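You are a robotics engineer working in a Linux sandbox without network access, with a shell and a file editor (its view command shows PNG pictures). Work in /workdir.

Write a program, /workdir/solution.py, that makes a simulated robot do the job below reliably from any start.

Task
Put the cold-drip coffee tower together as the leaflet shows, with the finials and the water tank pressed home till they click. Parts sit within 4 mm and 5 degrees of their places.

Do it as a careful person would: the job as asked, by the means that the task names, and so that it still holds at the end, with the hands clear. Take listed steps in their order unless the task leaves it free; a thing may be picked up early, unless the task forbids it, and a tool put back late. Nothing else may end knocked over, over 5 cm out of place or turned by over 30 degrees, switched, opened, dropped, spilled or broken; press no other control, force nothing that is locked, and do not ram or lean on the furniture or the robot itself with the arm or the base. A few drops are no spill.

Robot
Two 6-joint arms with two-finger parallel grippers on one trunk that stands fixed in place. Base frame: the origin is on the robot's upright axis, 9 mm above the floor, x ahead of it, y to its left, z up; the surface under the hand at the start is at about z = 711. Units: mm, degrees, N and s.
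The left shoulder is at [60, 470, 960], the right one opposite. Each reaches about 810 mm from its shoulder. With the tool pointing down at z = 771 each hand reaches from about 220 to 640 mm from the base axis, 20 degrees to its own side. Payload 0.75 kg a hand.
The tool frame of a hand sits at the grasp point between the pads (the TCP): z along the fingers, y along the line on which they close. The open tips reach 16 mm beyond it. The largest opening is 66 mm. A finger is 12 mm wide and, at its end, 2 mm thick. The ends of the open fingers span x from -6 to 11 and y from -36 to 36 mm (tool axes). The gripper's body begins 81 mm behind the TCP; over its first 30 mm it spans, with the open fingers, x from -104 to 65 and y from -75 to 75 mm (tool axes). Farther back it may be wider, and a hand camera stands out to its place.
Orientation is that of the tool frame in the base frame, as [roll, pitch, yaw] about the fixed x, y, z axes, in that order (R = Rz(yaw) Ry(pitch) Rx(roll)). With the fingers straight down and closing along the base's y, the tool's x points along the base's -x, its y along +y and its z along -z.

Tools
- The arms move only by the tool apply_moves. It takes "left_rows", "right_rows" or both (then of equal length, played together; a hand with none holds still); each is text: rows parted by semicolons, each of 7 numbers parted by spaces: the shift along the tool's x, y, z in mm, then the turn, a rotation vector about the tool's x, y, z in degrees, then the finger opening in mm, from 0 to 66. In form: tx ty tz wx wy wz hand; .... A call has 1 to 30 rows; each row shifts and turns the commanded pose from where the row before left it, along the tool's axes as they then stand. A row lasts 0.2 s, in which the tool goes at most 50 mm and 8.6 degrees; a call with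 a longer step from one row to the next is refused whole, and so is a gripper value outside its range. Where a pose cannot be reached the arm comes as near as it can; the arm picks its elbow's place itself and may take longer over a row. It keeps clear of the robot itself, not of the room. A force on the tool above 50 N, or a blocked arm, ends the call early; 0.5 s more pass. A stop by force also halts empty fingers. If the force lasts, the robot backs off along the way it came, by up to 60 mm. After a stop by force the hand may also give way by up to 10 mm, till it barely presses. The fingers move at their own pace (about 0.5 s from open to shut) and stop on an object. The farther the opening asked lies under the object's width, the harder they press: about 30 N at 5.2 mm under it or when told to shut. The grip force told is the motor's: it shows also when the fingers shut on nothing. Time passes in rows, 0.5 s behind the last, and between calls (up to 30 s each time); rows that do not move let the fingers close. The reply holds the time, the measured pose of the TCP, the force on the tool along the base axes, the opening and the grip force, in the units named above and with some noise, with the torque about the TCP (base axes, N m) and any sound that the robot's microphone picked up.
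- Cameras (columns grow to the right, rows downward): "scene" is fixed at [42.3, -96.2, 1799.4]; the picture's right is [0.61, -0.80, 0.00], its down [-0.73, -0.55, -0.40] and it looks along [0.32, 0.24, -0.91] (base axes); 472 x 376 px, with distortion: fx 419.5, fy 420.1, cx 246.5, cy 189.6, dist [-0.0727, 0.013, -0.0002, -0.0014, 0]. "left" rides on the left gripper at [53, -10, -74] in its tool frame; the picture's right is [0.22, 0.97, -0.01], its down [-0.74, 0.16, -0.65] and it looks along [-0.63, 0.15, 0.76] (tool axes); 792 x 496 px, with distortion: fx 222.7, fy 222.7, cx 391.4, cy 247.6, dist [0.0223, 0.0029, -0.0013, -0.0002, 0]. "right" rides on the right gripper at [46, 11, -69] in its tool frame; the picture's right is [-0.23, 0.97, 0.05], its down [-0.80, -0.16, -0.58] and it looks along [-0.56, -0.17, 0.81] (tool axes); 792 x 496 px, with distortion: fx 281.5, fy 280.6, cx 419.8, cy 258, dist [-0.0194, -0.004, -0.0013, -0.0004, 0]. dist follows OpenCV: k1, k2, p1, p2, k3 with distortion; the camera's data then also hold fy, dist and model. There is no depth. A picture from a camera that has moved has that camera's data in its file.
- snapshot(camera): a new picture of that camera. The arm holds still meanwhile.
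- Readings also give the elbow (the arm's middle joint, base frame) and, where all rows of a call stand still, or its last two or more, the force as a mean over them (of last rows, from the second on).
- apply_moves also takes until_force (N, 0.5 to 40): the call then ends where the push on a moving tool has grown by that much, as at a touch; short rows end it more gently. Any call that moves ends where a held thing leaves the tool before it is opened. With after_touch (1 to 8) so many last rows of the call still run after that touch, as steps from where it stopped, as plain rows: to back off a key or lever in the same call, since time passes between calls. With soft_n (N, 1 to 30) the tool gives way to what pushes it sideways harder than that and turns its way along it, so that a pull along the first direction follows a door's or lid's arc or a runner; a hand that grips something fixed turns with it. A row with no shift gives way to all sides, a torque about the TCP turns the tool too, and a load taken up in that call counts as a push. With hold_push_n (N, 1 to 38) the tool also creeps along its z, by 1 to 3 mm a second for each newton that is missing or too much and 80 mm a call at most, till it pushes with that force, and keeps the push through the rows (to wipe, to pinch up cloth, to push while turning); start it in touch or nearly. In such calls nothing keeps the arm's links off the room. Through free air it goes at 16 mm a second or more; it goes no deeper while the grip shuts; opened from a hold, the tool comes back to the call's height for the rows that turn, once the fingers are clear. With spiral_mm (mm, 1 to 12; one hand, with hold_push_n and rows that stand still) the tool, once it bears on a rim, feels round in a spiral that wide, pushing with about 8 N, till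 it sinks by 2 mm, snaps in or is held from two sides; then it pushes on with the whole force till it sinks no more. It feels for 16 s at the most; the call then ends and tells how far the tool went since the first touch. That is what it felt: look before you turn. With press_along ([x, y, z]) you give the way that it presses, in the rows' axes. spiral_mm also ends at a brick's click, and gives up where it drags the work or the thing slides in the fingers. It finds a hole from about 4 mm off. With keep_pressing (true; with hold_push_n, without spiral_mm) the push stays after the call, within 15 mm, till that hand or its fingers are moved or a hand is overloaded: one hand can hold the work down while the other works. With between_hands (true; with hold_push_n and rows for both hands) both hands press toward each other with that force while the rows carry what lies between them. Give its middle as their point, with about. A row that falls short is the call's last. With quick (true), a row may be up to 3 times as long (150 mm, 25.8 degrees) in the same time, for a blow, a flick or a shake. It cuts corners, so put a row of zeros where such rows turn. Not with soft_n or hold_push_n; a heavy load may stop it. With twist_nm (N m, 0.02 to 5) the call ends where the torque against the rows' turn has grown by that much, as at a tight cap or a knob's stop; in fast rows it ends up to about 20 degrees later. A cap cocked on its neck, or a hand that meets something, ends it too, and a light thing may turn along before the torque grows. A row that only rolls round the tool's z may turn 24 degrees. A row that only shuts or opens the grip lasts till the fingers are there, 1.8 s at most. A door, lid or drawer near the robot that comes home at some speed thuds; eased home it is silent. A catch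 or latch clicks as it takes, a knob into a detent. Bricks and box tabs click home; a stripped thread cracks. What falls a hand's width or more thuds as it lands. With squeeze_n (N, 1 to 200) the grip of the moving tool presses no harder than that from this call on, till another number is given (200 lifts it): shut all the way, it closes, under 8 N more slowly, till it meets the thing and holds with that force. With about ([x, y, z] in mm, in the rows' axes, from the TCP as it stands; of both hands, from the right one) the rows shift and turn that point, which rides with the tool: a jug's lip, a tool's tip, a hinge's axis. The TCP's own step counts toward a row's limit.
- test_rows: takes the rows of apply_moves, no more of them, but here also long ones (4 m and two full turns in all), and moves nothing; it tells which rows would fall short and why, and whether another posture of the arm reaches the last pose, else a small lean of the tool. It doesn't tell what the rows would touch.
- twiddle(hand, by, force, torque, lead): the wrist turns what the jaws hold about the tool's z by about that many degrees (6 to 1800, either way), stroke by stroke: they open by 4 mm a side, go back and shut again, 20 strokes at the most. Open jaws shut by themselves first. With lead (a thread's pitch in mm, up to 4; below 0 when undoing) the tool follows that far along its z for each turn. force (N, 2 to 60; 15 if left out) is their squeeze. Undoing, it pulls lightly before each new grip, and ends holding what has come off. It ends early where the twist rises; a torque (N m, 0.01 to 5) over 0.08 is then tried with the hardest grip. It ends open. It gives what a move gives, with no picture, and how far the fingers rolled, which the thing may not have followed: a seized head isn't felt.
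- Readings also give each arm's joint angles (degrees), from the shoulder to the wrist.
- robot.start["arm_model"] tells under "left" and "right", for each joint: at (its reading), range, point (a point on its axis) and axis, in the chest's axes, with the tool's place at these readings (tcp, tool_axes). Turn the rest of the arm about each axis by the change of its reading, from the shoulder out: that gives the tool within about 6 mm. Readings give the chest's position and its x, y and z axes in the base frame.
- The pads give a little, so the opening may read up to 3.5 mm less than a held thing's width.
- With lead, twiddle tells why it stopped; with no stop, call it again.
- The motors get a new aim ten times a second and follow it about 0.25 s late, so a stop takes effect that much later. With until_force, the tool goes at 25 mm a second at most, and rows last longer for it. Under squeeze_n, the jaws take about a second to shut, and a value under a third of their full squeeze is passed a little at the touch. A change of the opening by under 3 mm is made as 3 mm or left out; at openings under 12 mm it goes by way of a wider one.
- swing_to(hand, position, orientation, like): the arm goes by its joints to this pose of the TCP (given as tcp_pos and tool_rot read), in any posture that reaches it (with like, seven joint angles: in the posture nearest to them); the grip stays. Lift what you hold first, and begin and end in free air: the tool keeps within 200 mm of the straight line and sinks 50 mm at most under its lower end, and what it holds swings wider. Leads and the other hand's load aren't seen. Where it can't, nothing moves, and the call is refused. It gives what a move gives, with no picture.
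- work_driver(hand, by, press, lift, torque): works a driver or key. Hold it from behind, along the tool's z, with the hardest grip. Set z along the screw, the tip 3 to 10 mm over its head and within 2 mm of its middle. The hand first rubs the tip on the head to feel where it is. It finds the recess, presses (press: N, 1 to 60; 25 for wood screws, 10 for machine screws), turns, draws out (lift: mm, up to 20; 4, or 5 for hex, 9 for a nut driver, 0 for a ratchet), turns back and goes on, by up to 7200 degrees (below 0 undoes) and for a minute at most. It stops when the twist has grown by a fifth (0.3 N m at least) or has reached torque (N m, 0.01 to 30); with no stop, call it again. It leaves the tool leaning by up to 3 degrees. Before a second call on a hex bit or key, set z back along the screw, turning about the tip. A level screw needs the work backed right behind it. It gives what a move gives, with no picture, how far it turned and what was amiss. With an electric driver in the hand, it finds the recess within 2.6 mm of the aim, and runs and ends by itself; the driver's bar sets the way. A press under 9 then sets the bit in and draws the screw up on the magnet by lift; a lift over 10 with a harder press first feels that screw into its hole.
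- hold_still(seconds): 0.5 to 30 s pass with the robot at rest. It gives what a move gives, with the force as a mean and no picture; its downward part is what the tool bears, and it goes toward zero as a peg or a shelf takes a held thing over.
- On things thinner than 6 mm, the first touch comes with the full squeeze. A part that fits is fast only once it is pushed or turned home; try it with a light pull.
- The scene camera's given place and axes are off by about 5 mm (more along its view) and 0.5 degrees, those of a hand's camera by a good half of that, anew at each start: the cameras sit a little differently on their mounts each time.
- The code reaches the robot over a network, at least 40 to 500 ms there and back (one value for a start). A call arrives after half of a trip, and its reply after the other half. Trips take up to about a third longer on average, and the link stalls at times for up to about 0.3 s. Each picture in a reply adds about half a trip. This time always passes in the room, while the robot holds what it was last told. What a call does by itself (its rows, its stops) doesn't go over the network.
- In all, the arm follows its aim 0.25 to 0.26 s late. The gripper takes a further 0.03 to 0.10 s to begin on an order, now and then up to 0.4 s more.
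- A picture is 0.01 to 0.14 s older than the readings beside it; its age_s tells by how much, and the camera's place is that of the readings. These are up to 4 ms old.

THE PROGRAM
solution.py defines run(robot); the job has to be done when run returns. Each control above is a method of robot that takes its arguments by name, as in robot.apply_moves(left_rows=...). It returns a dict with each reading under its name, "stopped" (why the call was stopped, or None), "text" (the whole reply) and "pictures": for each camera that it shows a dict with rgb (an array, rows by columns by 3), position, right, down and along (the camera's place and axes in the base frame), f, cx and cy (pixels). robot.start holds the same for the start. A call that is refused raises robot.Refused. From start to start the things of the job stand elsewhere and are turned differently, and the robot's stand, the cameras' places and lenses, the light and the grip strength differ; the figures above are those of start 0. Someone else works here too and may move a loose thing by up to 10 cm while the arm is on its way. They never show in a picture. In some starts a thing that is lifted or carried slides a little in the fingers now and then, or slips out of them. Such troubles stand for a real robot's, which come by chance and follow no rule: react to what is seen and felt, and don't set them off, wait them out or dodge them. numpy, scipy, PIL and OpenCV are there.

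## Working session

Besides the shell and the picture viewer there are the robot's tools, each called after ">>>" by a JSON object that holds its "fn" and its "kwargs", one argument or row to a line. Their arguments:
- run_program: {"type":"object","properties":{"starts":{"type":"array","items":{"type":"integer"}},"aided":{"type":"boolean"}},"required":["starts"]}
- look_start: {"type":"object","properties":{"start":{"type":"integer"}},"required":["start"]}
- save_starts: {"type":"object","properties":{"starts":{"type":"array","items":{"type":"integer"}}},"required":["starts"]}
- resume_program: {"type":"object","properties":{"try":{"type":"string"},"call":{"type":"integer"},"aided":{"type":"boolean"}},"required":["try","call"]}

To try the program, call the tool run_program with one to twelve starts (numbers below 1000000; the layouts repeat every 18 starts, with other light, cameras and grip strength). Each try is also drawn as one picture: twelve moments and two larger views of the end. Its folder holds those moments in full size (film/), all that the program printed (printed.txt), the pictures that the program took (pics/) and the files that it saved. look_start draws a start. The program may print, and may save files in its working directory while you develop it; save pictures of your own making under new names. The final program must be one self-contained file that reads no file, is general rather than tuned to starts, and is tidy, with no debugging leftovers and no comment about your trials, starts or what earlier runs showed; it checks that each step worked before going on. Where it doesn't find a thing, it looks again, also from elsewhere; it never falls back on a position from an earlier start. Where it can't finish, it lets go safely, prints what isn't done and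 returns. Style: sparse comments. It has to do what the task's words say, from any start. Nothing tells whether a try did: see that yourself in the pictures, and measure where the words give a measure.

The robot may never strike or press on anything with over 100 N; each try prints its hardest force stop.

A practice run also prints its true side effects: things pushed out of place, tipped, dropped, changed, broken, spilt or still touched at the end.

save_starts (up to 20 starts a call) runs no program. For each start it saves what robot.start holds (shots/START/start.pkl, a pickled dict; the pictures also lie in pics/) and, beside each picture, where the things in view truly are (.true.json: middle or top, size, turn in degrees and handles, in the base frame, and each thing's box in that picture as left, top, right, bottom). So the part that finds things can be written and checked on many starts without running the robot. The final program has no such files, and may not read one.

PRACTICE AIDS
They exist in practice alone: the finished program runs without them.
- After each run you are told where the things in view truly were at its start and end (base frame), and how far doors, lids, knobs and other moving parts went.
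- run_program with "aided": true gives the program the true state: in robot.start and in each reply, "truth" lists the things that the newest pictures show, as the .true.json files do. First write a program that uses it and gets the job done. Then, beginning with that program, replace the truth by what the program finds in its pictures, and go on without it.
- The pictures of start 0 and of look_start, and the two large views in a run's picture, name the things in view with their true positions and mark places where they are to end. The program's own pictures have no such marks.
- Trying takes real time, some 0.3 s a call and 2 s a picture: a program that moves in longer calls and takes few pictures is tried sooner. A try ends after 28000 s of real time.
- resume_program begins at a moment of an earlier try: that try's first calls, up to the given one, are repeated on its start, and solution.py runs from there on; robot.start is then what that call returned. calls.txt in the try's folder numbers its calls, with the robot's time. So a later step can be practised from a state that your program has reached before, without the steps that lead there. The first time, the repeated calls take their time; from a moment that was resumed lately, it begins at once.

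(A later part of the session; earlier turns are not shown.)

```bash
cd /workdir && cat src/f_find.py src/g_plan.py
```

```text
# ---------------------------------------------------------------- finding things

COLOURS = {"coaster": (5.0, 0.28, 0.68), "beaker": (4.96, 0.17, 0.24), "long post": (4.25, 0.42, 0.62),
           "short post": (4.7, 0.34, 0.65), "filter shelf": (4.66, 0.23, 0.32), "valve shelf": (5.17, 0.18, 0.48),
           "cup": (4.67, 0.47, 0.78), "sieve": (5.18, 0.05, 0.09), "spreader": (5.4, 0.04, 0.1),
           "valve": (4.58, 0.37, 0.97), "lid": (4.56, 0.28, 0.37), "finial": (4.61, 0.38, 1.04), "tank": (4.99, -0.05, -0.06)}
USUAL_RESTS = {"long post": [(0, 84.5, 0)], "short post": [(0, 65, 0)], "tank": [(np.pi / 2, 28, 2 * np.pi)],
               "leaflet": [(-60 * DEG, 132, 0.8)]}
ORDER = (["coaster", "beaker"] + ["long post"] * 3 + ["filter shelf", "cup", "sieve", "spreader"] + ["short post"] * 3
         + ["valve shelf"] + ["finial"] * 3 + ["valve", "tank", "lid"])


def grid(xs, ys, step):
    x, y = np.meshgrid(np.arange(*xs, step), np.arange(*ys, step), indexing="ij")
    return np.dstack([x, y, np.zeros(x.shape)])


def evidence(view, shape, scale, rots, places, blur, every=1):
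    """Edge support for many poses of a shape, and how much of each the view shows."""
    support, weight = np.zeros((2, len(places)))
    middle = places + rots @ shape.middle * scale
    sharp = view.focal[0] / norm(middle - view.eye)
    slack = shape.extent * sharp[:, None]
    inside = (np.abs(view.project(middle) - view.size / 2) < view.size / 2 + slack).all(1)
    near = np.flatnonzero(inside & (sharp > (0.45 if every > 2 and shape.extent < 150 else 0.33)))
    for i in np.array_split(near, len(near) // 1500 + 1):
        if len(i):
            points, tangents = shape.sketch(rots[i], places[i], view.eye, every)
            points, tangents = np.float32(points * scale + places[i, None]), np.float32(tangents)
            uv = view.project(points)
            seen = (view.shows(points, uv) & view.unclaimed(uv)) * np.minimum(1, sharp[i, None] / 0.9) ** 2
            support[i] = (view.support(uv, view.normals(points, tangents, uv), blur) * seen).mean(1)
            weight[i] = seen.mean(1)
    return np.array([support, weight])


def calibrate(world, views, rng):
    """Finds the tower's base while the cameras still point degrees off, and learns the arms' errors from it."""
    cells = grid((240, 560), (-280, 330), 7) + world.table * UP
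    places = cells.reshape(-1, 3)
    rots = np.broadcast_to(np.eye(3), (len(places), 3, 3))
    maps = []
    for view in views:
        scores = [evidence(view, SHAPES["base"], scale, rots, places, 5, 2) for scale in (0.92, 1.01, 1.1)]
        maps.append(maximum_filter(np.max([s / (w + 0.3) for s, w in scores], 0).reshape(cells.shape[:2]), 7).ravel())
    peak = gaussian_filter(np.square(maps).sum(0).reshape(cells.shape[:2]), 2).argmax()
    views = [views[i] for i in np.argsort([-m[peak] for m in maps])]
    base = world.add("base")
    world.put(base, frame(None, places[peak]), doubt(12, 0.1, 0.03, 5))
    prior, good = (world.mean, world.cov), []
    for view in views:
        world.search([view], [base], rng)
        if not good:
            base.anchor = max((base.anchor @ frame(rot_z(a * DEG)) for a in range(0, 120, 3)),
                              key=lambda anchor: hole_support(world, base, anchor, [view]))
        share, count = world.fit([view], [base])[base]
        if share > 0.4 and count > 100:
            good.append(view)
            world.commit()
        else:
            world.revert()
    base.anchor = max((base.anchor @ frame(rot_z(a * DEG)) for a in range(0, 120, 2)),
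                      key=lambda anchor: hole_support(world, base, anchor, good))
    world.mean, world.cov = prior
    world.fit(good, [base])
    return good


def hole_support(world, base, anchor, views):
    pose = nudged(anchor, world.x[base.index])
    points, tangents, _ = joined(base.shape.curves[-3:])
    points, tangents = apply(pose, points * world.scale), tangents @ pose[:3, :3].T
    total = 0
    for view in views:
        world.aim(view)
        uv = view.project(points)
        total += view.support(uv, view.normals(points, tangents, uv), 1.5) @ view.shows(points, uv)
    return total


def tone(world, shape, pose, views):
    """Lightness and two hues of what the views show where a shape would be, as logarithms."""
    points = apply(pose, thinned(shape.middle + 0.85 * (shape.cloud - shape.middle), 60) * world.scale)
    found = [np.zeros((1, 3))]
    for view in views:
        if norm(pose[:3, 3] - view.eye) < 2.5 * view.focal[0]:
            uv = view.project(points)
            found.append(sample(view.rgb, uv)[view.shows(points, uv) & view.unclaimed(uv)])
    return np.median(np.log(np.vstack(found) + 12) @ TONES.T, 0) / [1.74, 1, 1]


def rate(world, shape, rots, places, views, blur, every=1):
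    support, weight = sum(evidence(view, shape, world.scale, rots, places, blur, every) for view in views)
    return support / (weight + 0.4)


def likeness(world, kind, pose, views):
    shape = world.shape(kind)
    edges = rate(world, shape, pose[None, :3, :3], pose[None, :3, 3], views, 1.5)[0]
    if kind not in COLOURS:
        return edges
    off = (tone(world, shape, pose, views) - COLOURS[kind]) / [0.2, 0.09, 0.1 + 0.15 * COLOURS[kind][2]]
    return edges * (0.3 + 0.7 * np.exp(-(off @ off) / 12))


def open_cells(world, views, cells, shape, height):
    """The cells that no known thing fills and round which the views show unclaimed edges."""
    points = cells + (world.table + height) * UP
    total, weight = np.zeros((2,) + cells.shape[:2])
    for view in views:
        uv = view.project(points)
        seen = view.shows(points, uv) * np.minimum(1, view.focal[0] / norm(points - view.eye)) ** 2
        total += sample(view.busy(), uv / 4) * seen
        weight += seen
    busy = gaussian_filter(total / (weight + 0.3), 0.6 * shape.extent / norm(cells[0, 1] - cells[0, 0])).ravel()
    points = points.reshape(-1, 3)
    for thing in world.things:
        if not thing.hand:
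            busy[thing.shape.distance(unapply(world.pose(thing), points) / world.scale) < 0] = 0
    return points[busy >= min(0.13, busy.max())]


def candidates(world, kind, rest, views, region, rng, count=6):
    """The best poses for a kind of thing that rests a given way somewhere in a region."""
    shape, (lean, height, period) = world.shape(kind), rest
    step = 12 if shape.extent > 150 else 8 if period else 5
    middles = open_cells(world, views, grid(*region, step), shape, height * world.scale)
    turns = max(1, int(period * shape.extent / 12))
    guesses = np.array([np.c_[middles[:, :2], np.full(len(middles), period * (k / turns - 0.5))] for k in range(turns)])
    guesses = guesses.reshape(-1, 3)

    def poses(g):
        rots = Rotation.from_rotvec(np.outer(g[:, 2], UP)).as_matrix() @ rot_y(lean)
        return rots, g * [1, 1, 0] + (height * UP - rots @ shape.middle) * world.scale + world.table * UP

    def distinct(g, score, apart, most):
        g, kept = g[np.argsort(-score)], []
        while len(g) and len(kept) < most:
            kept.append(g[0])
            g = g[norm((g - g[0]) * [1, 1, shape.extent / 2]) > apart]
        return np.array(kept)

    score = rate(world, shape, *poses(guesses), views, 5 if period else 3, 4)
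    guesses = guesses[np.argsort(-score)[:1500]]
    guesses = distinct(guesses, rate(world, shape, *poses(guesses), views, 3), 9, 4 * count)
    for blur, scatter in ((3, 2.5), (1.5, 1.2), (1.5, 0.6)):
        jitter = rng.normal(size=(24, 3)) * scatter * [1, 1, bool(period) / shape.extent]
        jitter[0] = 0
        tries = guesses[:, None] + jitter
        score = rate(world, shape, *poses(tries.reshape(-1, 3)), views, blur).reshape(tries.shape[:2])
        guesses = tries[np.arange(len(tries)), score.argmax(1)]
    return [frame(*pose) for pose in zip(*poses(distinct(guesses, score.max(1), 12, count)))]


def claim(world, thing, views):
    """Marks the pixels that a thing explains."""
    points = apply(world.pose(thing), thing.shape.cloud * world.scale)
    for view in views:
        world.aim(view)
        ahead = unapply(view.pose, points)[:, 2] > 20
        if ahead.sum() > 2:
            hull = cv2.convexHull(view.project(points[ahead]).round().astype(np.int32))
            cv2.fillConvexPoly(view.claimed, hull, 1)
            cv2.polylines(view.claimed, [hull], True, 1, 4)


def identify(world, kinds, views, region, rng, least, any_way=False):
    """Yields (kind, pose) for as many of these kinds as it finds, the likeliest first. The caller claims each."""
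    kinds, pool = list(kinds), []
    for kind in dict.fromkeys(kinds):
        rests = USUAL_RESTS.get(kind, []) + world.shape(kind).rests()
        for rest in rests if any_way and kind in SHAPES else rests[:1]:
            pool += [(likeness(world, kind, pose, views), kind, pose)
                     for pose in candidates(world, kind, rest, views, region, rng)]
    while pool:
        pool.sort(key=lambda entry: entry[0])
        score, kind, pose = pool.pop()
        if kind in kinds and score > least and not overlaps(world, kind, pose):
            now = likeness(world, kind, pose, views)
            if now < score - 0.02:
                pool.append((now, kind, pose))
            else:
                kinds.remove(kind)
                yield kind, pose


def overlaps(world, kind, pose):
    points = apply(pose, thinned(world.shape(kind).cloud, 80) * world.scale)
    return any(np.mean(thing.shape.distance(unapply(world.pose(thing), points) / world.scale) < -3) > 0.2
               for thing in world.things)


def settle(world, thing, pose, spread=3.0):
    """Notes a thing as resting on the table at about this pose."""
    flat = abs(pose[2, 2]) > 0.999 and thing.kind not in ("long post", "short post", "valve")
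    world.put(thing, pose, doubt(spread, 0.3, 0.3, 3) if flat else doubt(spread, 2, 3, 4))


# ---------------------------------------------------------------- planning

HOME = np.radians([0, -35, 115, 0, 85, 0])
LIMITS = np.radians([[-120, -100, 24, -170, -100, -170], [120, 66, 172, 170, 121, 170]])
# Where the fingertips take each turned part: (height, radius, favourite lean of the hand from the part's axis).
GRIPS = {"coaster": (8, 30, 10), "beaker": (56, 28, 20), "long post": (105, 10, 30), "cup": (52, 27, 20),
         "sieve": (36.5, 6.5, 10), "spreader": (10, 30, 10), "short post": (73, 10, 30), "finial": (9, 9, 20),
         "valve": (38, 16.8, 20), "tank": (62, 28, 45), "lid": (21, 8, 20)}
PAD = 12.0

Grasp = namedtuple("Grasp", "pose width cost")
Station = namedtuple("Station", "pose q rise cost")
Plan = namedtuple("Plan", "side grasp pick place cost")


class Trouble(Exception):
    pass


def grasps(thing, scale):
    """Tool poses in the part's frame; each stands for all its turns about the part's axis."""
    if thing.kind in GRIPS:
        height, radius, favourite = GRIPS[thing.kind]
        at, width, leans = UP * height, 2 * radius, range(0, 121, 10)
    else:
        outer = POST_CIRCLE / 2 + thing.shape.rounding
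        at, width = np.array([0, -(outer + thing.shape.bore) / 2, 6.5]), outer - thing.shape.bore
        favourite, leans = 0, range(-30, 31, 10)
    for lean, roll in itertools.product(leans, (0, np.pi)):
        rot = tool_rot(np.pi * (lean < 0), abs(lean) * DEG, roll)
        cost = ((abs(lean) - favourite) / 25) ** 2 + bool(roll and lean) * (0.5 + abs(lean) / 40)
        yield Grasp(frame(rot, at * scale - PAD * rot[:, 2]), width * scale, cost)


def spins(thing):
    return [frame(rot_z(a * DEG)) for a in range(0, 360, 15 if thing.kind in GRIPS else 120)]


def span(width):
    return min(WIDEST, width + 12)


def strain(q):
    """How awkward a posture is for fine work."""
    room = np.minimum(q - LIMITS[0], LIMITS[1] - q) / DEG
    if room.min() < 0 or abs(q[4]) < 10 * DEG:
        return np.inf
    return (np.exp(-room / 9).sum() * 3 + 6 * np.exp(-(abs(q[4]) / DEG - 10) / 7)
            + 0.25 * q[3] ** 2 + 0.06 * q[5] ** 2)


class Room:
    """What one arm and its load have to keep clear of."""

    def __init__(self, world, side, without=(), other=()):
        self.world, self.side = world, side
        clouds = [apply(world.pose(thing), thing.shape.cloud * world.scale)
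                  for thing in world.things if thing not in without and thing.hand != side]
        far = HANDS[side == "left"]
        for q in other:
            clouds += [apply(pose, solid.cloud) for solid, pose in
                       hand_solids(world.tool(far, q), world.arms[far].width) + link_solids(far, q)]
        self.clouds = clouds
        self.middles = np.array([cloud.mean(0) for cloud in clouds])
        self.extents = np.array([norm(cloud - cloud.mean(0)).max() for cloud in clouds])

    def distance(self, solid, pose, scale=1.0):
        middle, extent = apply(pose, solid.middle * scale), solid.extent * scale + 45
        own = apply(pose, solid.cloud * scale)
        least = min(own[:, 2].min() - self.world.table, 45)
        if middle[0] - extent < PLATE.corners[:, 0].max():
            least = min(least, PLATE.distance(own).min())
        for i in np.flatnonzero(norm(self.middles - middle) < self.extents + extent):
            points = self.clouds[i][norm(self.clouds[i] - middle) < extent]
            if len(points):
                least = min(least, solid.distance(unapply(pose, points) / scale).min() * scale)
        return least

    def clearances(self, q, opening):
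        """Free space round the fingers, and round the rest of the arm."""
        solids = hand_solids(self.world.tool(self.side, q), opening) + link_solids(self.side, q)[1:]
        found = [(solid is FINGER[0], self.distance(solid, pose)) for solid, pose in solids]
        return min(d for tip, d in found if tip), min(d for tip, d in found if not tip)

    def clearance(self, q, opening, load=None):
        least = min(self.clearances(q, opening))
        if load:
            shape, local = load
            least = min(least, self.distance(shape, self.world.tool(self.side, q) @ local, self.world.scale))
        return least

    def station(self, thing, grasp, pose, bound=np.inf, sunk=0.0):
        """The best way for the hand to stand at a part in this pose, and how far it has to rise to be free."""
        world, side, opening, best = self.world, self.side, span(grasp.width), None
        tools = [pose @ spin @ grasp.pose for spin in spins(thing)]
        options = [(tool, world.joints(side, tool, HOME / 4)) for tool in tools if abs(tool[2, 1]) < 0.55 and tool[2, 2] < 0.4]
        for cost, i in sorted((strain(q) + 8 * tool[2, 1] ** 2, i) for i, (tool, q) in enumerate(options)):
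            if cost >= bound:
                break
            tool, q = options[i]
            fingers, rest = self.clearances(q, opening)
            if fingers < 0.5 or rest < 4:
                continue
            cost += 3 * np.exp(-fingers / 3) + 6 * np.exp(-(rest - 4) / 6)
            for rise in sunk + np.arange(35, 160, 20):
                above = world.joints(side, shifted(tool, rise * UP), q)
                if cost + strain(above) / 2 >= bound or min(self.clearances(above, opening)) < 4:
                    break
                if self.clearance(above, opening, (thing.shape, inverse(grasp.pose))) > 24:
                    bound = cost + strain(above) / 2
                    best = Station(tool, q, rise, bound)
                    break
        return best

    def route(self, start, goal, opening, load, barred=()):
        """Postures to swing through, as short a way as keeps clear."""
        world, side = self.world, self.side
        nodes = [start, goal]
        for q in (start, goal):
            tool = world.tool(side, q)
            for rise, back in ((60, 0), (130, 40), (220, 100), (40, 110), (130, 200)):
                nodes.append(world.joints(side, shifted(tool, rise * UP - back * rot_z(q[0])[:, 0]), q))
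            nodes += [np.r_[q[0], HOME[1:]], np.r_[q[0], HOME[1:3], q[3:]], np.r_[q[0], np.radians([-35, 95, 0, 70, 0])]]
        nodes = nodes[:2] + [q for q in nodes[2:] if (q > LIMITS[0]).all() and (q < LIMITS[1]).all()]
        free = [min(35, self.clearance(q, opening, load) - 4) for q in nodes[:2]] + [35] * len(nodes)

        def clear(a, b):
            shares = np.linspace(0, 1, int(np.abs(nodes[b] - nodes[a]) @ [20, 20, 15, 8, 8, 4]) + 3)
            path = [nodes[a] + (nodes[b] - nodes[a]) * share for share in shares]
            track = np.array([chain(side, q)[0][:3, 3] for q in path])
            needed = np.minimum(35, np.minimum(free[a] + 0.1 * norm(track - track[0]), free[b] + 0.1 * norm(track - track[-1])))
            return (track[:, 2].min() > track[[0, -1], 2].min() - 40
                    and all(self.clearance(q, opening, load) >= least for q, least in zip(path, needed)))

        queue, reached = [(0.0, 0.0, [0])], set()
        while queue:
            _, length, way = heapq.heappop(queue)
            if way[-1] in reached or (len(way) > 1 and not clear(*way[-2:])):
                continue
            if way[-1] == 1:
                return [nodes[i] for i in way[1:]]
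            reached.add(way[-1])
            for i, q in enumerate(nodes):
                if len(way) > 1 or not any(np.allclose(q, bad, atol=0.02) for bad in barred):
                    further = length + 0.5 + np.abs(q - nodes[way[-1]]).max()
                    heapq.heappush(queue, (further + np.abs(goal - q).max(), further, way + [i]))
        raise Trouble("the %s arm has no free way" % side)


def fits_hand(thing, grasp, scale):
    points = unapply(grasp.pose, thing.shape.cloud * scale)
    return min(solid.distance(points).min() for solid in PALM) > 8


def plan_move(world, thing, goal, sunk=0.0, sides=HANDS, start=None):
    """The best hand and grasp for taking a part from where it is to a goal pose, or None."""
    best, bound = None, 30.0
    start = world.pose(thing) if start is None else start
    for side in sides:
        room = Room(world, side, [thing])
        for grasp in sorted(grasps(thing, world.scale), key=lambda g: g.cost):
            if grasp.cost < bound and fits_hand(thing, grasp, world.scale):
                pick = room.station(thing, grasp, start, bound - grasp.cost)
                place = pick and room.station(thing, grasp, goal, bound - grasp.cost - pick.cost, sunk)
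                if place:
                    bound = grasp.cost + pick.cost + place.cost
                    best = Plan(side, grasp, pick, place, bound)
    return best


def viewpoint(world, side, target, other, steep):
    """A posture from which this hand's camera has a near and free view of a point, or None."""
    room, far, options = Room(world, side, other=other), HANDS[side == "left"], []
    poses = {thing: world.pose(thing) for thing in world.things if not thing.hand}
    solids = hand_solids(world.tool(far, other[-1]), world.arms[far].width)
    for distance, height, swerve in itertools.product((190, 240, 300, 380), (20, 32, 45, 60), range(-60, 61, 20)):
        heading = bearing(target - SHOULDER[side]) + swerve * DEG
        ray = rot_z(heading) @ rot_y(height * DEG)[:, 0]
        eye, rot = target - distance * ray, tool_rot(heading, (72 - height) * DEG)
        q = world.joints(side, frame(rot, eye - rot @ world.mount(side)[:3, 3]), HOME)
        if (q > LIMITS[0] + 0.05).all() and (q < LIMITS[1] - 0.05).all() and abs(q[4]) > 8 * DEG:
            points = target - 25 * ray + np.outer([-14, -7, 0, 7, 14], rot_z(heading)[:, 1])
            hidden = world.hidden(points, eye, poses)
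            for solid, pose in solids:
                hidden |= solid.depth(unapply(pose, eye), unit(points - eye) @ pose[:3, :3], 5) < distance
            options.append((distance / 100 + abs(height - steep) / 25 + abs(swerve) / 80 + 5 * hidden.mean(), len(options), q))
    return next((q for _, _, q in sorted(options) if room.clearance(q, WIDEST) > 40), None)
```

```bash
cd /workdir && cat src/h_job.py; cat dev/e2.py dev/rec.py dev/build.py dev/lib.py dev/show.py
```

```text
# ---------------------------------------------------------------- the job

# Where each part goes: (what carries it, height of its foot on that, how deep it slides in or on).
SEATS = {"coaster": ("base", 22, 3), "beaker": ("coaster", 12, 0), "long post": ("base", 6, 16),
         "filter shelf": ("base", 126, 33), "cup": ("filter shelf", -4, 14), "sieve": ("cup", 17, 49),
         "spreader": ("cup", 66, 0), "short post": ("long post", 130, 23), "valve shelf": ("base", 223.5, 22.5),
         "finial": ("short post", 97.5, 12.5), "valve": ("valve shelf", -16, 26), "tank": ("valve", 34, 14),
         "lid": ("tank", 86, 5)}
# Hand poses that together see the whole mat, for the right arm: (bearing, distance, tilt, roll, swerve).
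SURVEY = [(0, 280, -15, 0, 0), (-20, 220, -15, -50, 0), (-20, 340, -15, -80, 0), (-20, 460, -15, -80, 0),
          (0, 460, -15, -80, 0), (15, 470, 0, 0, 0), (50, 460, 15, -40, 0), (40, 220, 15, -40, 0), (50, 280, 15, -40, 0),
          (60, 400, -15, 40, 0), (62, 400, 35, 20, -25), (44, 410, 35, 60, 25)]

Seat = namedtuple("Seat", "host offset depth")


def log(*a):
    pass


class Builder:
    def __init__(self, robot):
        self.robot = robot
        self.arms = {side: Arm(robot, side) for side in HANDS}
        self.world = World(self.arms)
        self.rng = np.random.default_rng(0)

    # seeing

    def look(self, side):
        return self.world.view(side, self.robot.snapshot(camera=side)["pictures"][side])

    def survey(self):
        world, views = self.world, []
        for arm in self.arms.values():
            arm.swing(HOME)
        for side, arm in self.arms.items():
            sign = DEG if side == "right" else -DEG
            for angle, distance, tilt, roll, swerve in SURVEY:
                at = SHOULDER[side] + rot_z(sign * angle)[:, 0] * distance - 5 * UP
                arm.swing(joints(side, frame(tool_rot(sign * (angle + swerve), tilt * DEG, sign * roll), at)))
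                arm.rest()
                views.append(self.look(side))
            arm.swing(HOME)
        self.take_stock(views)

    def take_stock(self, views):
        world = self.world
        if len(calibrate(world, views, self.rng)) < 2:
            raise Trouble("the base is not in sight")
        base = world.things[0]
        base.built = True
        claim(world, base, views)
        y = world.pose(base)[1, 3]
        self.region = (170, 800), (y - 610, y + 610)
        missing = ORDER + list(FIXTURES)
        for least, any_way in ((0.3, False), (0.2, True)):
            wanted = [kind for kind in missing if any_way or kind in SHAPES and kind != "tank"]
            for kind, pose in identify(world, wanted, views, self.region, self.rng, least, any_way):
                thing = world.add(kind)
                settle(world, thing, pose)
                claim(world, thing, views)
                missing.remove(kind)
            world.fit(views, self.parts())
        world.commit()
        log("missing", missing, "scale", world.scale, "table", world.table)

    def parts(self):
        return [thing for thing in self.world.things if thing.kind in SHAPES]

    def tower(self):
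        return [thing for thing in self.world.things if thing.built]

    def observe(self, views, wanted, others=()):
        """Refines the belief from new pictures, if they show the wanted things about where they should be."""
        world = self.world
        world.search(views, wanted, self.rng)
        quality = world.fit(views, list(wanted) + [thing for thing in others if thing not in wanted])
        good = all(quality[thing][0] > (0.16 if thing.shape.clear else 0.25) and quality[thing][1] > 12 for thing in wanted)
        log("  obs", *["%s %.2f/%d" % (t.kind, *quality[t]) for t in wanted])
        if good:
            world.commit()
        else:
            world.revert()
        return good

    def confirm(self, thing, side):
        """Checks that a loose part still lies where it was, and measures it afresh."""
        world = self.world
        settle(world, thing, world.pose(thing), 2.0)
        return self.observe([self.look(side)], [thing])

    def seek(self, thing, side):
        """Looks for a part that is not where it was, first nearby and then farther off."""
        world, views = self.world, [self.look(side)]
        x, y = world.pose(thing)[:2, 3]
        world.things.remove(thing)
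        for reach, spots in ((150, [(0, 0)]), (220, [(-90, 0), (60, 110), (60, -110)]),
                             (700, [(0, dy) for dy in range(-600, 601, 200)])):
            for dx, dy in spots:
                for hand in HANDS:
                    if self.watch(hand, np.array([x + dx, y + dy, world.table]), steep=60):
                        views.append(self.look(hand))
            for other in world.things:
                claim(world, other, views)
            region = np.clip([(x - reach, x + reach), (y - reach, y + reach)], *np.array(self.region).T[:, :, None])
            for _, pose in identify(world, [thing.kind], views, region, self.rng, 0.25, True):
                world.things.append(thing)
                settle(world, thing, pose)
                self.observe(views, [thing])
                log("  found", thing.kind, pose[:3, 3], pose[2, 2])
                return
        raise Trouble("the %s is nowhere in sight" % thing.kind)

    # moving

    def load(self, side):
        return next(((thing.shape, self.world.local(thing)) for thing in self.world.things if thing.hand == side), None)

    def travel(self, side, goal):
        arm, world, barred = self.arms[side], self.world, []
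        room = Room(world, side, other=[self.arms[HANDS[side == "left"]].q])
        while np.abs(goal - arm.q).max() > 3 * DEG:
            way = room.route(arm.q, goal, arm.width, self.load(side), barred)
            try:
                for q in way:
                    arm.swing(q)
                break
            except self.robot.Refused as refusal:
                log("  refused", refusal)
                barred.append(q)
        world.loosen(ARM_STATES[side][:9], [0.06 * DEG] * 6 + [0.5] * 3)

    def watch(self, side, target, planned=(), steep=30):
        q = viewpoint(self.world, side, target, [self.arms[HANDS[side == "left"]].q, *planned], steep)
        if q is not None:
            try:
                self.travel(side, q)
                return True
            except Trouble:
                pass
        return False

    def glide(self, side, goal, step):
        """Takes the tool straight to a pose, easing out."""
        arm, world = self.arms[side], self.world
        start = world.tool(side)
        count = int(norm(gap(start, goal) * [1, 1, 1, 150, 150, 150]) / step * 1.4) + 1
        path = [arm.q]
        for share in np.sin(np.arange(1, count + 1) / count * np.pi / 2) ** 1.3:
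            path.append(world.joints(side, between(start, goal, share), path[-1]))
        arm.follow(path[1:])
        log("    glide", (gap(goal, world.tool(side)) / [1, 1, 1, DEG, DEG, DEG]).round(1), arm.force, arm.stopped or "")

    def steer(self, thing, goal, step):
        self.glide(thing.hand, goal @ inverse(self.world.local(thing)), step)

    def align(self, thing, goal):
        for _ in range(3):
            if norm(gap(self.world.pose(thing), goal)[:2]) < 0.5:
                break
            self.steer(thing, goal, 2)

    # handling

    def facing(self, thing, pose, like):
        """The one of a part's equivalent poses that is turned most like another."""
        rot = pose[:3, :3].T @ like[:3, :3]
        angle = np.arctan2(rot[1, 0] - rot[0, 1], rot[0, 0] + rot[1, 1])
        return pose @ frame(rot_z(angle if thing.kind in GRIPS else angle - wrap(angle, 2 * np.pi / 3)))

    def aside(self, side, grasp, tool):
        """Round parts that nearly fill the open hand are slid in and out sideways."""
        back = unit(np.cross(tool[:3, 1], UP))
        return shifted(tool, back * np.sign(back @ (SHOULDER[side] - tool[:3, 3])) * 16 * (grasp.width > WIDEST - 7))

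    def pick(self, thing, plan):
        world, side, arm, grasp = self.world, plan.side, self.arms[plan.side], plan.grasp

        def tool():
            return self.facing(thing, world.pose(thing), plan.pick.pose @ inverse(grasp.pose)) @ grasp.pose

        self.travel(side, world.joints(side, shifted(plan.pick.pose, plan.pick.rise * UP), plan.pick.q))
        if not self.confirm(thing, side):
            self.seek(thing, side)
            raise Trouble("the %s has moved" % thing.kind)
        arm.opening = span(grasp.width)
        near = self.aside(side, grasp, tool())
        top = apply(world.pose(thing), thing.shape.cloud * world.scale)[:, 2].max()
        self.glide(side, shifted(near, min(top + 28 - near[2, 3], plan.pick.rise) * UP), 10)
        if not self.confirm(thing, side):
            self.glide(side, shifted(near, plan.pick.rise * UP), 12)
            self.seek(thing, side)
            raise Trouble("the %s has moved" % thing.kind)
        self.glide(side, self.aside(side, grasp, tool()), 7)
        self.glide(side, tool(), 4)
        local = inverse(world.tool(side)) @ self.facing(thing, world.pose(thing), tool() @ inverse(grasp.pose))
        arm.grip(0)
        log("  grip %.1f of %.1f" % (arm.width, grasp.width), gap(inverse(grasp.pose), local).round(2))
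        pinch = apply(grasp.pose, PAD * UP)
        local[1, 3] -= apply(local, pinch)[1]
        world.put(thing, local, np.full(6, 1e-3), hand=side)
        self.shake(thing, 1.5, 4)
        self.glide(side, shifted(world.tool(side), plan.pick.rise * UP), 9)
        if not self.holds(thing, grasp) or not self.observe([self.look(side)], [thing]):
            raise Trouble("the %s is not in the hand" % thing.kind)
        log("  in hand", (gap(inverse(grasp.pose), world.local(thing)) / [1, 1, 1, DEG, DEG, DEG]).round(1))

    def holds(self, thing, grasp):
        return abs(self.arms[thing.hand].width - grasp.width + 1.5) < 5

    def shake(self, thing, shift, tilt):
        """Allows for a held part having slid and turned between the fingertips."""
        motion = lever(self.world.local(thing)[:3, 3] - PAD * UP) * [shift, shift / 3, shift, tilt * DEG / 2, tilt * DEG, tilt * DEG / 2]
        self.world.cov[np.ix_(thing.index, thing.index)] += motion @ motion.T

    def seat_pose(self, seat):
        base = self.world.pose(self.world.things[0])
        return frame(rot_z(bearing(base[:3, 0])), apply(self.world.pose(seat.host), seat.offset * self.world.scale))

    def place(self, thing, plan, seat):
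        world, side, arm, grasp = self.world, plan.side, self.arms[plan.side], plan.grasp
        far, depth = HANDS[side == "left"], seat.depth * world.scale

        def goal(height=0.0):
            return shifted(self.facing(thing, self.seat_pose(seat), plan.place.pose @ inverse(grasp.pose)), height * UP)

        def sight():
            if not self.holds(thing, grasp):
                raise Trouble("the %s slipped out" % thing.kind)
            if not self.observe([self.look(eye) for eye in eyes], [thing], self.tower()):
                raise Trouble("the %s is not seen in the hand" % thing.kind)
            log("  in hand", (gap(inverse(grasp.pose), world.local(thing)) / [1, 1, 1, DEG, DEG, DEG]).round(1))

        self.travel(side, world.joints(side, shifted(plan.place.pose, plan.place.rise * UP), plan.place.q))
        eyes = [side] + [far] * self.watch(far, goal(depth)[:3, 3], [plan.place.q])
        arm.rest()
        self.shake(thing, 1.5, 3)
        sight()
        self.steer(thing, goal(depth + 7), 8)
        self.shake(thing, 0.2, 0.4)
        sight()
        self.align(thing, goal(depth + 4))
        for height in ([depth - 7] if depth > 9 else []) + [-2]:
            self.steer(thing, goal(height), 3)
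            log("  at", (gap(goal(), world.pose(thing)) / [1, 1, 1, DEG, DEG, DEG]).round(1))
            if world.pose(thing)[2, 3] - goal(max(height, 0))[2, 3] > 2.8:
                down = world.tool(side)[2, :3] * -1
                arm.heard = ""
                arm.play([arm.aim] * 5, hold_push_n=8, spiral_mm=4, press_along=down.tolist())
                arm.aim = arm.q - arm.lags(arm.q).mean(0)
                log("  spiral", (gap(goal(), world.pose(thing)) / [1, 1, 1, DEG, DEG, DEG]).round(1), arm.heard)
        pose = world.pose(thing)
        arm.grip(span(grasp.width))
        world.put(thing, goal(), doubt(1.5, 2.5, 1.5, 1), on=seat.host)
        away = self.aside(side, grasp, world.tool(side))
        if grasp.width > WIDEST - 7:
            self.glide(side, away, 6)
        self.glide(side, shifted(away, plan.place.rise * UP), 9)
        arm.grip(WIDEST)
        self.observe([self.look(eye) for eye in eyes], [thing], self.tower())
        log("  end", (gap(goal(), world.pose(thing)) / [1, 1, 1, DEG, DEG, DEG]).round(1))
        thing.built = True

    def free_seats(self, kind):
        world = self.world
        host, height, depth = SEATS[kind]
        offsets = CORNERS if kind == "long post" else [np.zeros(3)]
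        seats = [Seat(thing, offset + height * UP, depth) for thing in world.all(host) for offset in offsets]
        taken = [world.pose(thing) for thing in world.all(kind) if thing.built]
        return [seat for seat in seats if all(norm(gap(pose, self.seat_pose(seat))[:2]) > 20 for pose in taken)]

    def add_part(self, kind):
        world = self.world
        loose = [thing for thing in world.all(kind) if not thing.built]
        thing = min(loose, key=lambda thing: norm(gap(world.pose(thing), world.pose(world.things[0]))[:2]))
        shoulder = SHOULDER[HANDS[bool(world.pose(thing)[1, 3] < 0)]]
        seat = max(self.free_seats(kind), key=lambda seat: norm(self.seat_pose(seat)[:3, 3] - shoulder))
        plan = plan_move(world, thing, self.seat_pose(seat), seat.depth)
        if not plan:
            raise Trouble("no plan")
        log(kind, plan.side, "lean %d" % round(arccos(-plan.grasp.pose[2, 2]) / DEG), "up" * int(plan.grasp.pose[2, 0] > 0.01), "cost %.1f" % plan.cost)
        self.travel(HANDS[plan.side == "left"], HOME)
        self.pick(thing, plan)
        self.place(thing, plan, seat)

import traceback
np.set_printoptions(precision=2,suppress=True,linewidth=200)
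_L=None
def log(*a):
    print('%d/%d'%(_R.n,_R.last.get('time_s',0)),*a,file=_L,flush=True)
def save(b,name):
    r=b.robot;b.robot=None
    for a in b.arms.values(): a.robot=None
    w=b.world;st=dict(x=w.x,mean=w.mean,cov=w.cov,things=[{k:v for k,v in vars(t).items() if k!='shape'} for t in w.things],arms={h:dict(vars(a)) for h,a in b.arms.items()},region=b.region,n=r.n)
    pickle.dump(st,open(name,'wb'));b.robot=r
    for a in b.arms.values(): a.robot=r
_obs=Builder.observe
def _observe(self,views,wanted,others=()):
    ok=_obs(self,views,wanted,others);w=self.world
    for v in views: w.aim(v)
    pickle.dump(dict(n=_R.n,ok=ok,views=[(v.side,v.n,v.pose,v.postures,v.slack) for v in views],x=w.x.copy(),things=[(t.kind,t.index,t.anchor,t.hand,t.built) for t in w.things],wanted=[w.things.index(t) for t in wanted]),_O);_O.flush();return ok
Builder.observe=_observe
_look=Builder.look
def _lk(self,side):
    v=_look(self,side);v.n=_R.n;return v
Builder.look=_lk
def run(robot):
    global _L,_R,_O
    cv2.setNumThreads(1)
    _R=robot=Rec(robot);_L=open('log.txt','w');_O=open('obs.pkl','wb');b=Builder(robot);b.survey();save(b,'s0.pkl')
    for i,kind in enumerate(ORDER):
        for k in range(3):
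            try:
                b.add_part(kind);break
            except Trouble as t:
                log('TROUBLE',t)
                if 'moved' not in str(t): print(i,t);return
            except Exception:
                log(traceback.format_exc());print(i,'crash');return
        save(b,'s%d.pkl'%(i+1))
    print('cpu',time.process_time())


import pickle, time
class Rec:
    """dev only: records calls and replies"""
    def __init__(s, robot):
        s.r=robot;s.start=robot.start;s.Refused=robot.Refused;s.f=open('rec.pkl','wb');s.n=0;s.keep('start',{},robot.start)
    def keep(s,name,k,r):
        r=dict(r);r['pictures']={c:{**p,'rgb':cv2.imencode('.png',np.asarray(p['rgb']),[cv2.IMWRITE_PNG_COMPRESSION,1])[1]} for c,p in r.get('pictures',{}).items()}
        pickle.dump((name,k,r),s.f);s.f.flush();s.last=r
    def __getattr__(s,name):
        def f(**k):
            r=getattr(s.r,name)(**k);s.n+=1;s.keep(name,k,r);return r
        return f
import glob,sys
def text(extra=()):
    return ''.join(open(f).read() for f in sorted(glob.glob('/workdir/src/*.py'))+list(extra))
if __name__=='__main__':
    open('/workdir/solution.py','w').write(text(sys.argv[1:]))
import sys,glob,pickle,json,time,collections
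sys.path.insert(0,'/workdir/dev')
for _f in sorted(glob.glob('/workdir/src/*.py')): exec(compile(open(_f).read(),_f,'exec'))
from mont import mont
from plot import plot
np.set_printoptions(precision=2,suppress=True,linewidth=200)
NAME={'tower base':'base','cork coaster':'coaster','coffee beaker':'beaker','long tower post':'long post','short tower post':'short post','filter shelf':'filter shelf','valve shelf':'valve shelf','grounds cup':'cup','steel sieve':'sieve','drip spreader':'spreader','drip valve':'valve','tank lid':'lid','brass finial':'finial','water tank':'tank'}
SC=dict(zip([0,1,2,3,4,5,6,7,8,9,10,11,13,14,15,16,17],np.array([1.034, 0.968, 0.979, 0.983, 0.982, 1.041, 1.034, 1.011, 0.964, 0.914, 0.934, 0.923, 1.032, 0.998, 0.929, 1.043, 0.918])*170/164))
def vcrop(v,at,half,n=380,axes=None):
    at=np.array(at,float);z=unit(at-v.pose[:3,3]);x=unit(np.cross(z,UP));y=np.cross(z,x)
    if axes is not None: x,y=axes
    g=np.linspace(-half,half,n);uv=v.project(at+g[None,:,None]*x+g[:,None,None]*y).astype('f4')
    im=cv2.remap(np.ascontiguousarray(v.rgb[...,::-1]),uv,None,cv2.INTER_CUBIC)
    e=v.pose[:3,3].copy();nn=np.cross(x,y)
    def to(P):
        d=P-e;Q=e+d*(((at-e)@nn)/(d@nn))[:,None]-at;return (np.c_[Q@x,Q@y]/half+1)*(n-1)/2
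    return im,to
def dots(im,uv,col,r=1):
    for p in uv:
        if np.abs(p).max()<1e4: cv2.circle(im,(int(p[0]*16),int(p[1]*16)),int(r*16),col,-1,cv2.LINE_AA,4)
def loadrec(d,pics=True):
    out=[]
    with open(d+'/rec.pkl','rb') as f:
        while 1:
            try: n,k,r=pickle.load(f)
            except Exception: return out
            if pics:
                for p in r['pictures'].values(): p['rgb']=cv2.imdecode(p['rgb'],1)
            out.append((n,k,r))
def loadworld(d,upto=None):
    R=loadrec(d)
    class Ro: start=R[0][2]
    w=World({h:Arm(Ro,h) for h in HANDS});V=[]
    for n,k,r in R[:upto]:
        if 'left_force' in r:
            for a in w.arms.values(): a.read(r)
        elif k.get('camera') in HANDS: V.append(w.view(k['camera'],r['pictures'][k['camera']]))
    return w,V,R[0][2].get('truth')
def truepose(t,sc):
    n=NAME[t['name']];T=frame(rot_z(t['yaw']*DEG),t['centre'])@frame(None,[0,-15.5*sc*('shelf' in n),-SHAPES[n].height*sc/2]);return n,T
def draw(w,v,things=None,z=1):
    o=Outline(w,v,things or w.things,3);im=cv2.resize(v.rgb[...,::-1],None,fx=z,fy=z,interpolation=cv2.INTER_CUBIC);dots(im,(o.uv+.5)*z-.5,(0,255,0),.7);return im[::-1,::-1].copy()
def loadobs(d):
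    out=[]
    with open(d+'/obs.pkl','rb') as f:
        while 1:
            try: out.append(pickle.load(f))
            except Exception: return out
def rebuild(R,o):
    class Ro: start=R[0][2]
    w=World({h:Arm(Ro,h) for h in HANDS});w.x=o['x'].copy();w.mean=w.x.copy();w.cov=np.eye(len(w.x))*1e-8
    for k,i,a,h,b in o['things']:
        t=Thing(k,w.shape(k),i);t.anchor,t.hand,t.built=a,h,b;w.things.append(t)
    V=[]
    for side,n,pose,post,slack in o['views']:
        r=next(R[j][2] for j in range(n,-1,-1) if 'left_force' in R[j][2])
        for a in w.arms.values(): a.read(r)
        p=dict(R[n][2]['pictures'][side]);p['rgb']=cv2.imdecode(p['rgb'],1);v=w.view(side,p);v.slack=slack;w.aim(v);V.append(v)
    return w,V,[w.things[i] for i in o['wanted']]
"""show.py run:n[,n..][:half] ... crops around the wanted thing with outlines"""
exec(open("/workdir/dev/lib.py").read())
ims=[];lab=[]
for a in sys.argv[1:]:
    d,ns,*h=a.split(':');d=glob.glob('/workdir/runs/'+d.replace('_','_start'))[0];R=loadrec(d,False);O=loadobs(d)
    for n in ns.split(','):
        o=min(O,key=lambda o:abs(o['n']-int(n)));w,V,W=rebuild(R,o)
        for v in V[-2:]:
            t=W[0];half=float(h[0]) if h else t.shape.extent*1.35+10
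            if half==0: im=cv2.resize(draw(w,v),(400,250))
            else:
                im,to=vcrop(v,apply(w.pose(t),t.shape.middle*w.scale),abs(half),400);P={u:w.pose(u) for u in w.things}
                for u in w.things if half>0 else []:
                    p=apply(P[u],u.shape.edges(unapply(P[u],v.eye)/w.scale)[0]*w.scale);p=p[~w.hidden(p,v.eye,P)&v.shows(p,v.project(p))];dots(im,to(p),(0,255,0) if u in W else (255,255,0),.5)
            ims.append(im);lab.append('%s %d %s %s'%(a.split(':')[0],o['n'],v.side[0],o['ok']))
mont(ims,min(len(ims),4 if len(ims)!=6 else 3),'/workdir/v/a.png',1 if len(ims)<7 else .85,lab)
```

View /workdir/start0/pics/000_scene.png

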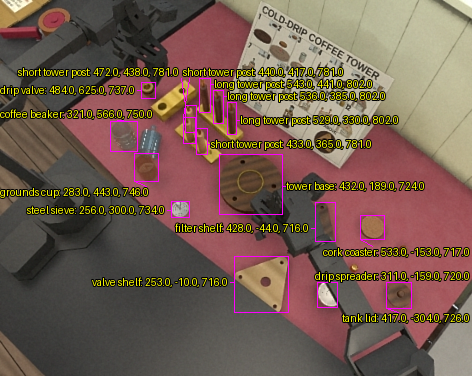

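```bash
cd /workdir && ls -lat v | head -20; ls runs; ls runs/009_start8 runs/009_start8/film; cat runs/009_start8/log.txt | tail -70 | cut -c1-150
```

```text
total 9132
-rw-r--r-- 1 agent agent  583962 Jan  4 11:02 a.png
-rw-r--r-- 1 agent agent  785770 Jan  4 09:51 b.png
-rw-r--r-- 1 agent agent  214340 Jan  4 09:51 c.png
drwxr-xr-x 2 agent agent    4096 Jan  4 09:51 .
drwxr-xr-x 9 agent agent    4096 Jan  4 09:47 ..
-rw-r--r-- 1 agent agent 2208543 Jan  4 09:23 sc12.png
-rw-r--r-- 1 agent agent 2718206 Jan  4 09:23 sc6.png
-rw-r--r-- 1 agent agent 2819304 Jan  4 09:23 sc0.png
002_start14
003_start14
004_start14
005_start14
005_start32
006_start14
006_start3
007_start0
007_start14
007_start16
007_start3
007_start7
007_start9
008_start0
008_start1
008_start10
008_start11
008_start2
008_start3
008_start4
008_start5
008_start6
008_start7
008_start8
008_start9
009_start1
009_start11
009_start3
009_start8
010_start8
011_start8
012_start3
012_start8
013_start8
014_start8
015_start8
runs/009_start8:
calls.txt
film
film.png
log.txt
obs.pkl
pics
printed.txt
rec.pkl
s0.pkl
s1.pkl
s10.pkl
s11.pkl
s12.pkl
s13.pkl
s14.pkl
s2.pkl
s3.pkl
s4.pkl
s5.pkl
s6.pkl
s7.pkl
s8.pkl
s9.pkl
solution.py

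runs/009_start8/film:
00_0s.png
01_23s.png
02_47s.png
03_111s.png
04_139s.png
05_174s.png
06_217s.png
07_269s.png
08_333s.png
09_472s.png
10_584s.png
11_689s.png
408/0   in hand [ 0.6 -0.2 -1.   0.2 -0.  -0.3]
409/580     glide [-1.3  1.1 -3.1  0.2  0.3  0.2] [ 0.6 -1.4  1.2] 
411/0   obs short post 0.49/164
411/0   in hand [ 1.3 -0.2 -1.   0.2  0.2 -0.2]
412/582     glide [ 0.6  1.1 -0.   0.2  0.1  0.1] [-0.4  1.5 -0.6] 
413/583     glide [ 0.9  0.5 -1.9 -0.  -0.2  0.1] [ 0.7 -1.8  1.4] 
414/585     glide [-0.8 -0.1  0.1  0.1  0.  -0.1] [-1.5  4.  -1.9] 
415/587     glide [-0.5 -0.   2.   0.   0.1 -0.1] [-0.4 -0.7  1.4] 
415/587   at [-0.6 -0.  17.8  0.   0.1 -0.1]
416/589     glide [ 0.7 -0.6  4.1 -0.4 -0.1  0.1] [ 0.  -0.6  8. ] 
416/589   at [ 0.9 -1.3  2.1 -0.4 -0.1  0.1]
418/596     glide [-0.4  0.4 -1.1  0.3  0.1  0.2] [ 0.5 -0.2 -2.8] 
421/0   obs short post 0.56/156
421/0   end [ 0.6 -0.8  1.6  0.1  0.  -0. ]
421/0 valve shelf right lean 0  cost 3.1
425/0   obs valve shelf 0.86/252
426/605     glide [ 1.   0.3  1.3  0.1 -0.4 -0.2] [ 0.2 -0.3  1.5] 
427/0   obs valve shelf 0.84/247
428/607     glide [ 0.1  0.1  1.2 -0.2 -0.   0. ] [-1.5 -0.8  2.1] 
429/608     glide [-0.8 -0.2 -0.8 -0.2  0.2  0. ] [-1.7 -1.1  1.5] 
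430/609   grip 34.2 of 33.5 [ 0.07 -0.92 -0.69  0.   -0.    0.  ]
431/611     glide [ 0.7  0.6  1.2  0.3 -0.1 -0.1] [ 2.7  2.3 -3.8] 
432/0   obs valve shelf 0.81/242
432/0   in hand [ 3.3  0.3 -0.7  0.3 -0.  -3.4]
438/0   obs valve shelf 0.59/380
438/0   in hand [ 3.3  0.3 -0.6  0.3  0.6 -3.3]
439/622     glide [-0.3 -0.2 -1.  -0.3  0.1 -0.1] [4.1 5.  1. ] 
441/0   obs valve shelf 0.62/410
441/0   in hand [ 3.4  0.3 -0.6  0.4  0.8 -3.3]
442/624     glide [-0.5 -0.  -0.6 -0.2  0.2 -0.3] [ 4.1  5.1 -0.4] 
443/626     glide [ 1.   0.5 -1.3  0.2 -0.1 -0. ] [ 3.5  6.7 -0.1] 
443/626   at [ 1.   0.5 14.1  0.2 -0.1 -0. ]
444/628     glide [ 0.8  0.8  4.6  0.3 -0.3  0.1] [ 1.7  1.5 16.4] 
444/628   at [ 0.9  0.9  2.7  0.3 -0.3  0.1]
446/632     glide [-1.   1.5 -2.9 -0.1  0.2 -0.1] [-3.  -5.5 -2.3] 
449/0   obs valve shelf 0.71/415
449/0   end [ 0.3 -0.   3.  -0.2 -0.  -0. ]
449/0 finial right lean 20  cost 3.6
453/0   obs finial 0.43/45
454/643     glide [ 0.  -0.7  0.3  0.1 -0.1 -0. ] [-4.  -2.   0.8] 
455/0   obs finial 0.50/46
456/645     glide [ 1.2  0.7  0.7  0.3 -0.3 -0.1] [-2.  -1.8  0.9] 
457/646     glide [ 0.8  0.9 -0.1 -0.  -0.1 -0.2] [-1.8 -1.   1.8] 
458/648   grip 16.8 of 17.9 [ 0.95  0.62 -0.46 -0.    0.   -0.  ]
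459/650     glide [-3.3 -2.  -3.5 -0.4  0.6  0.1] [ 2.   0.7 -2.8] 
460/0   obs finial 0.54/32
460/0   in hand [ 1.1  0.4 -0.6 -2.4  4.4  0.8]
466/0   obs finial 0.35/53
466/0   in hand [ 2.7  1.1 -3.7 -3.   6.8  1.1]
467/660     glide [-1.3 -1.  -1.8 -0.4  0.4  0.2] [2.5 5.1 0.1] 
469/0   obs finial 0.29/52
469/0   in hand [ 2.6  1.1 -3.6 -3.2  6.7  1.1]
470/662     glide [ 0.1 -0.7 -5.4 -0.3  0.4 -0.1] [ 0.2 -2.5  0.1] 
471/664     glide [-0.2  0.3  1.8  0.3  0.  -0.3] [ 0.4  0.2 -2.7] 
472/666     glide [-0.4 -0.1 -0.3 -0.2  0.   0.3] [-0.5  0.4  1.1] 
472/666   at [-0.4 -0.1  5.2 -0.2  0.   0.3]
473/668     glide [ 0.4  1.3  4.6  0.6 -0.3  0.1] [0.1 1.9 9.5] 
473/668   at [ 0.5  1.5  2.6  0.6 -0.3  0.1]
475/672     glide [ 1.9 -0.5  2.5  0.1 -0.4 -0.6] [ 0.4  0.3 -2. ] 
478/0   obs finial 0.50/74
478/0   end [ 0.5  1.   1.8  1.2 -1.4 -0. ]
478/0 finial right lean 20  cost 4.0
482/0   obs finial 0.54/44
483/682     glide [-0.5 -1.7 -2.3 -0.6  0.2  0.1] [-4.1 -3.3  1.7] 
484/0   obs finial 0.55/46
485/684     glide [ 1.8  0.3  2.5  0.3 -0.2 -0. ] [ 1.  -0.2  1.8] 
486/685     glide [-0.1 -1.7 -0.6  0.  -0.1  0.1] [2.2 1.1 4.4] 
487/686   grip 16.6 of 17.9 [-1.41  1.11 -0.16  0.    0.    0.  ]
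488/689     glide [-0.8  0.7  1.3  0.  -0.2  0. ] [-1.8 -1.8 -0.5] stopped in row 6 (right hand): the held thing left the tool; the commanded pose is 
488/689 TROUBLE the finial is not in the hand
```

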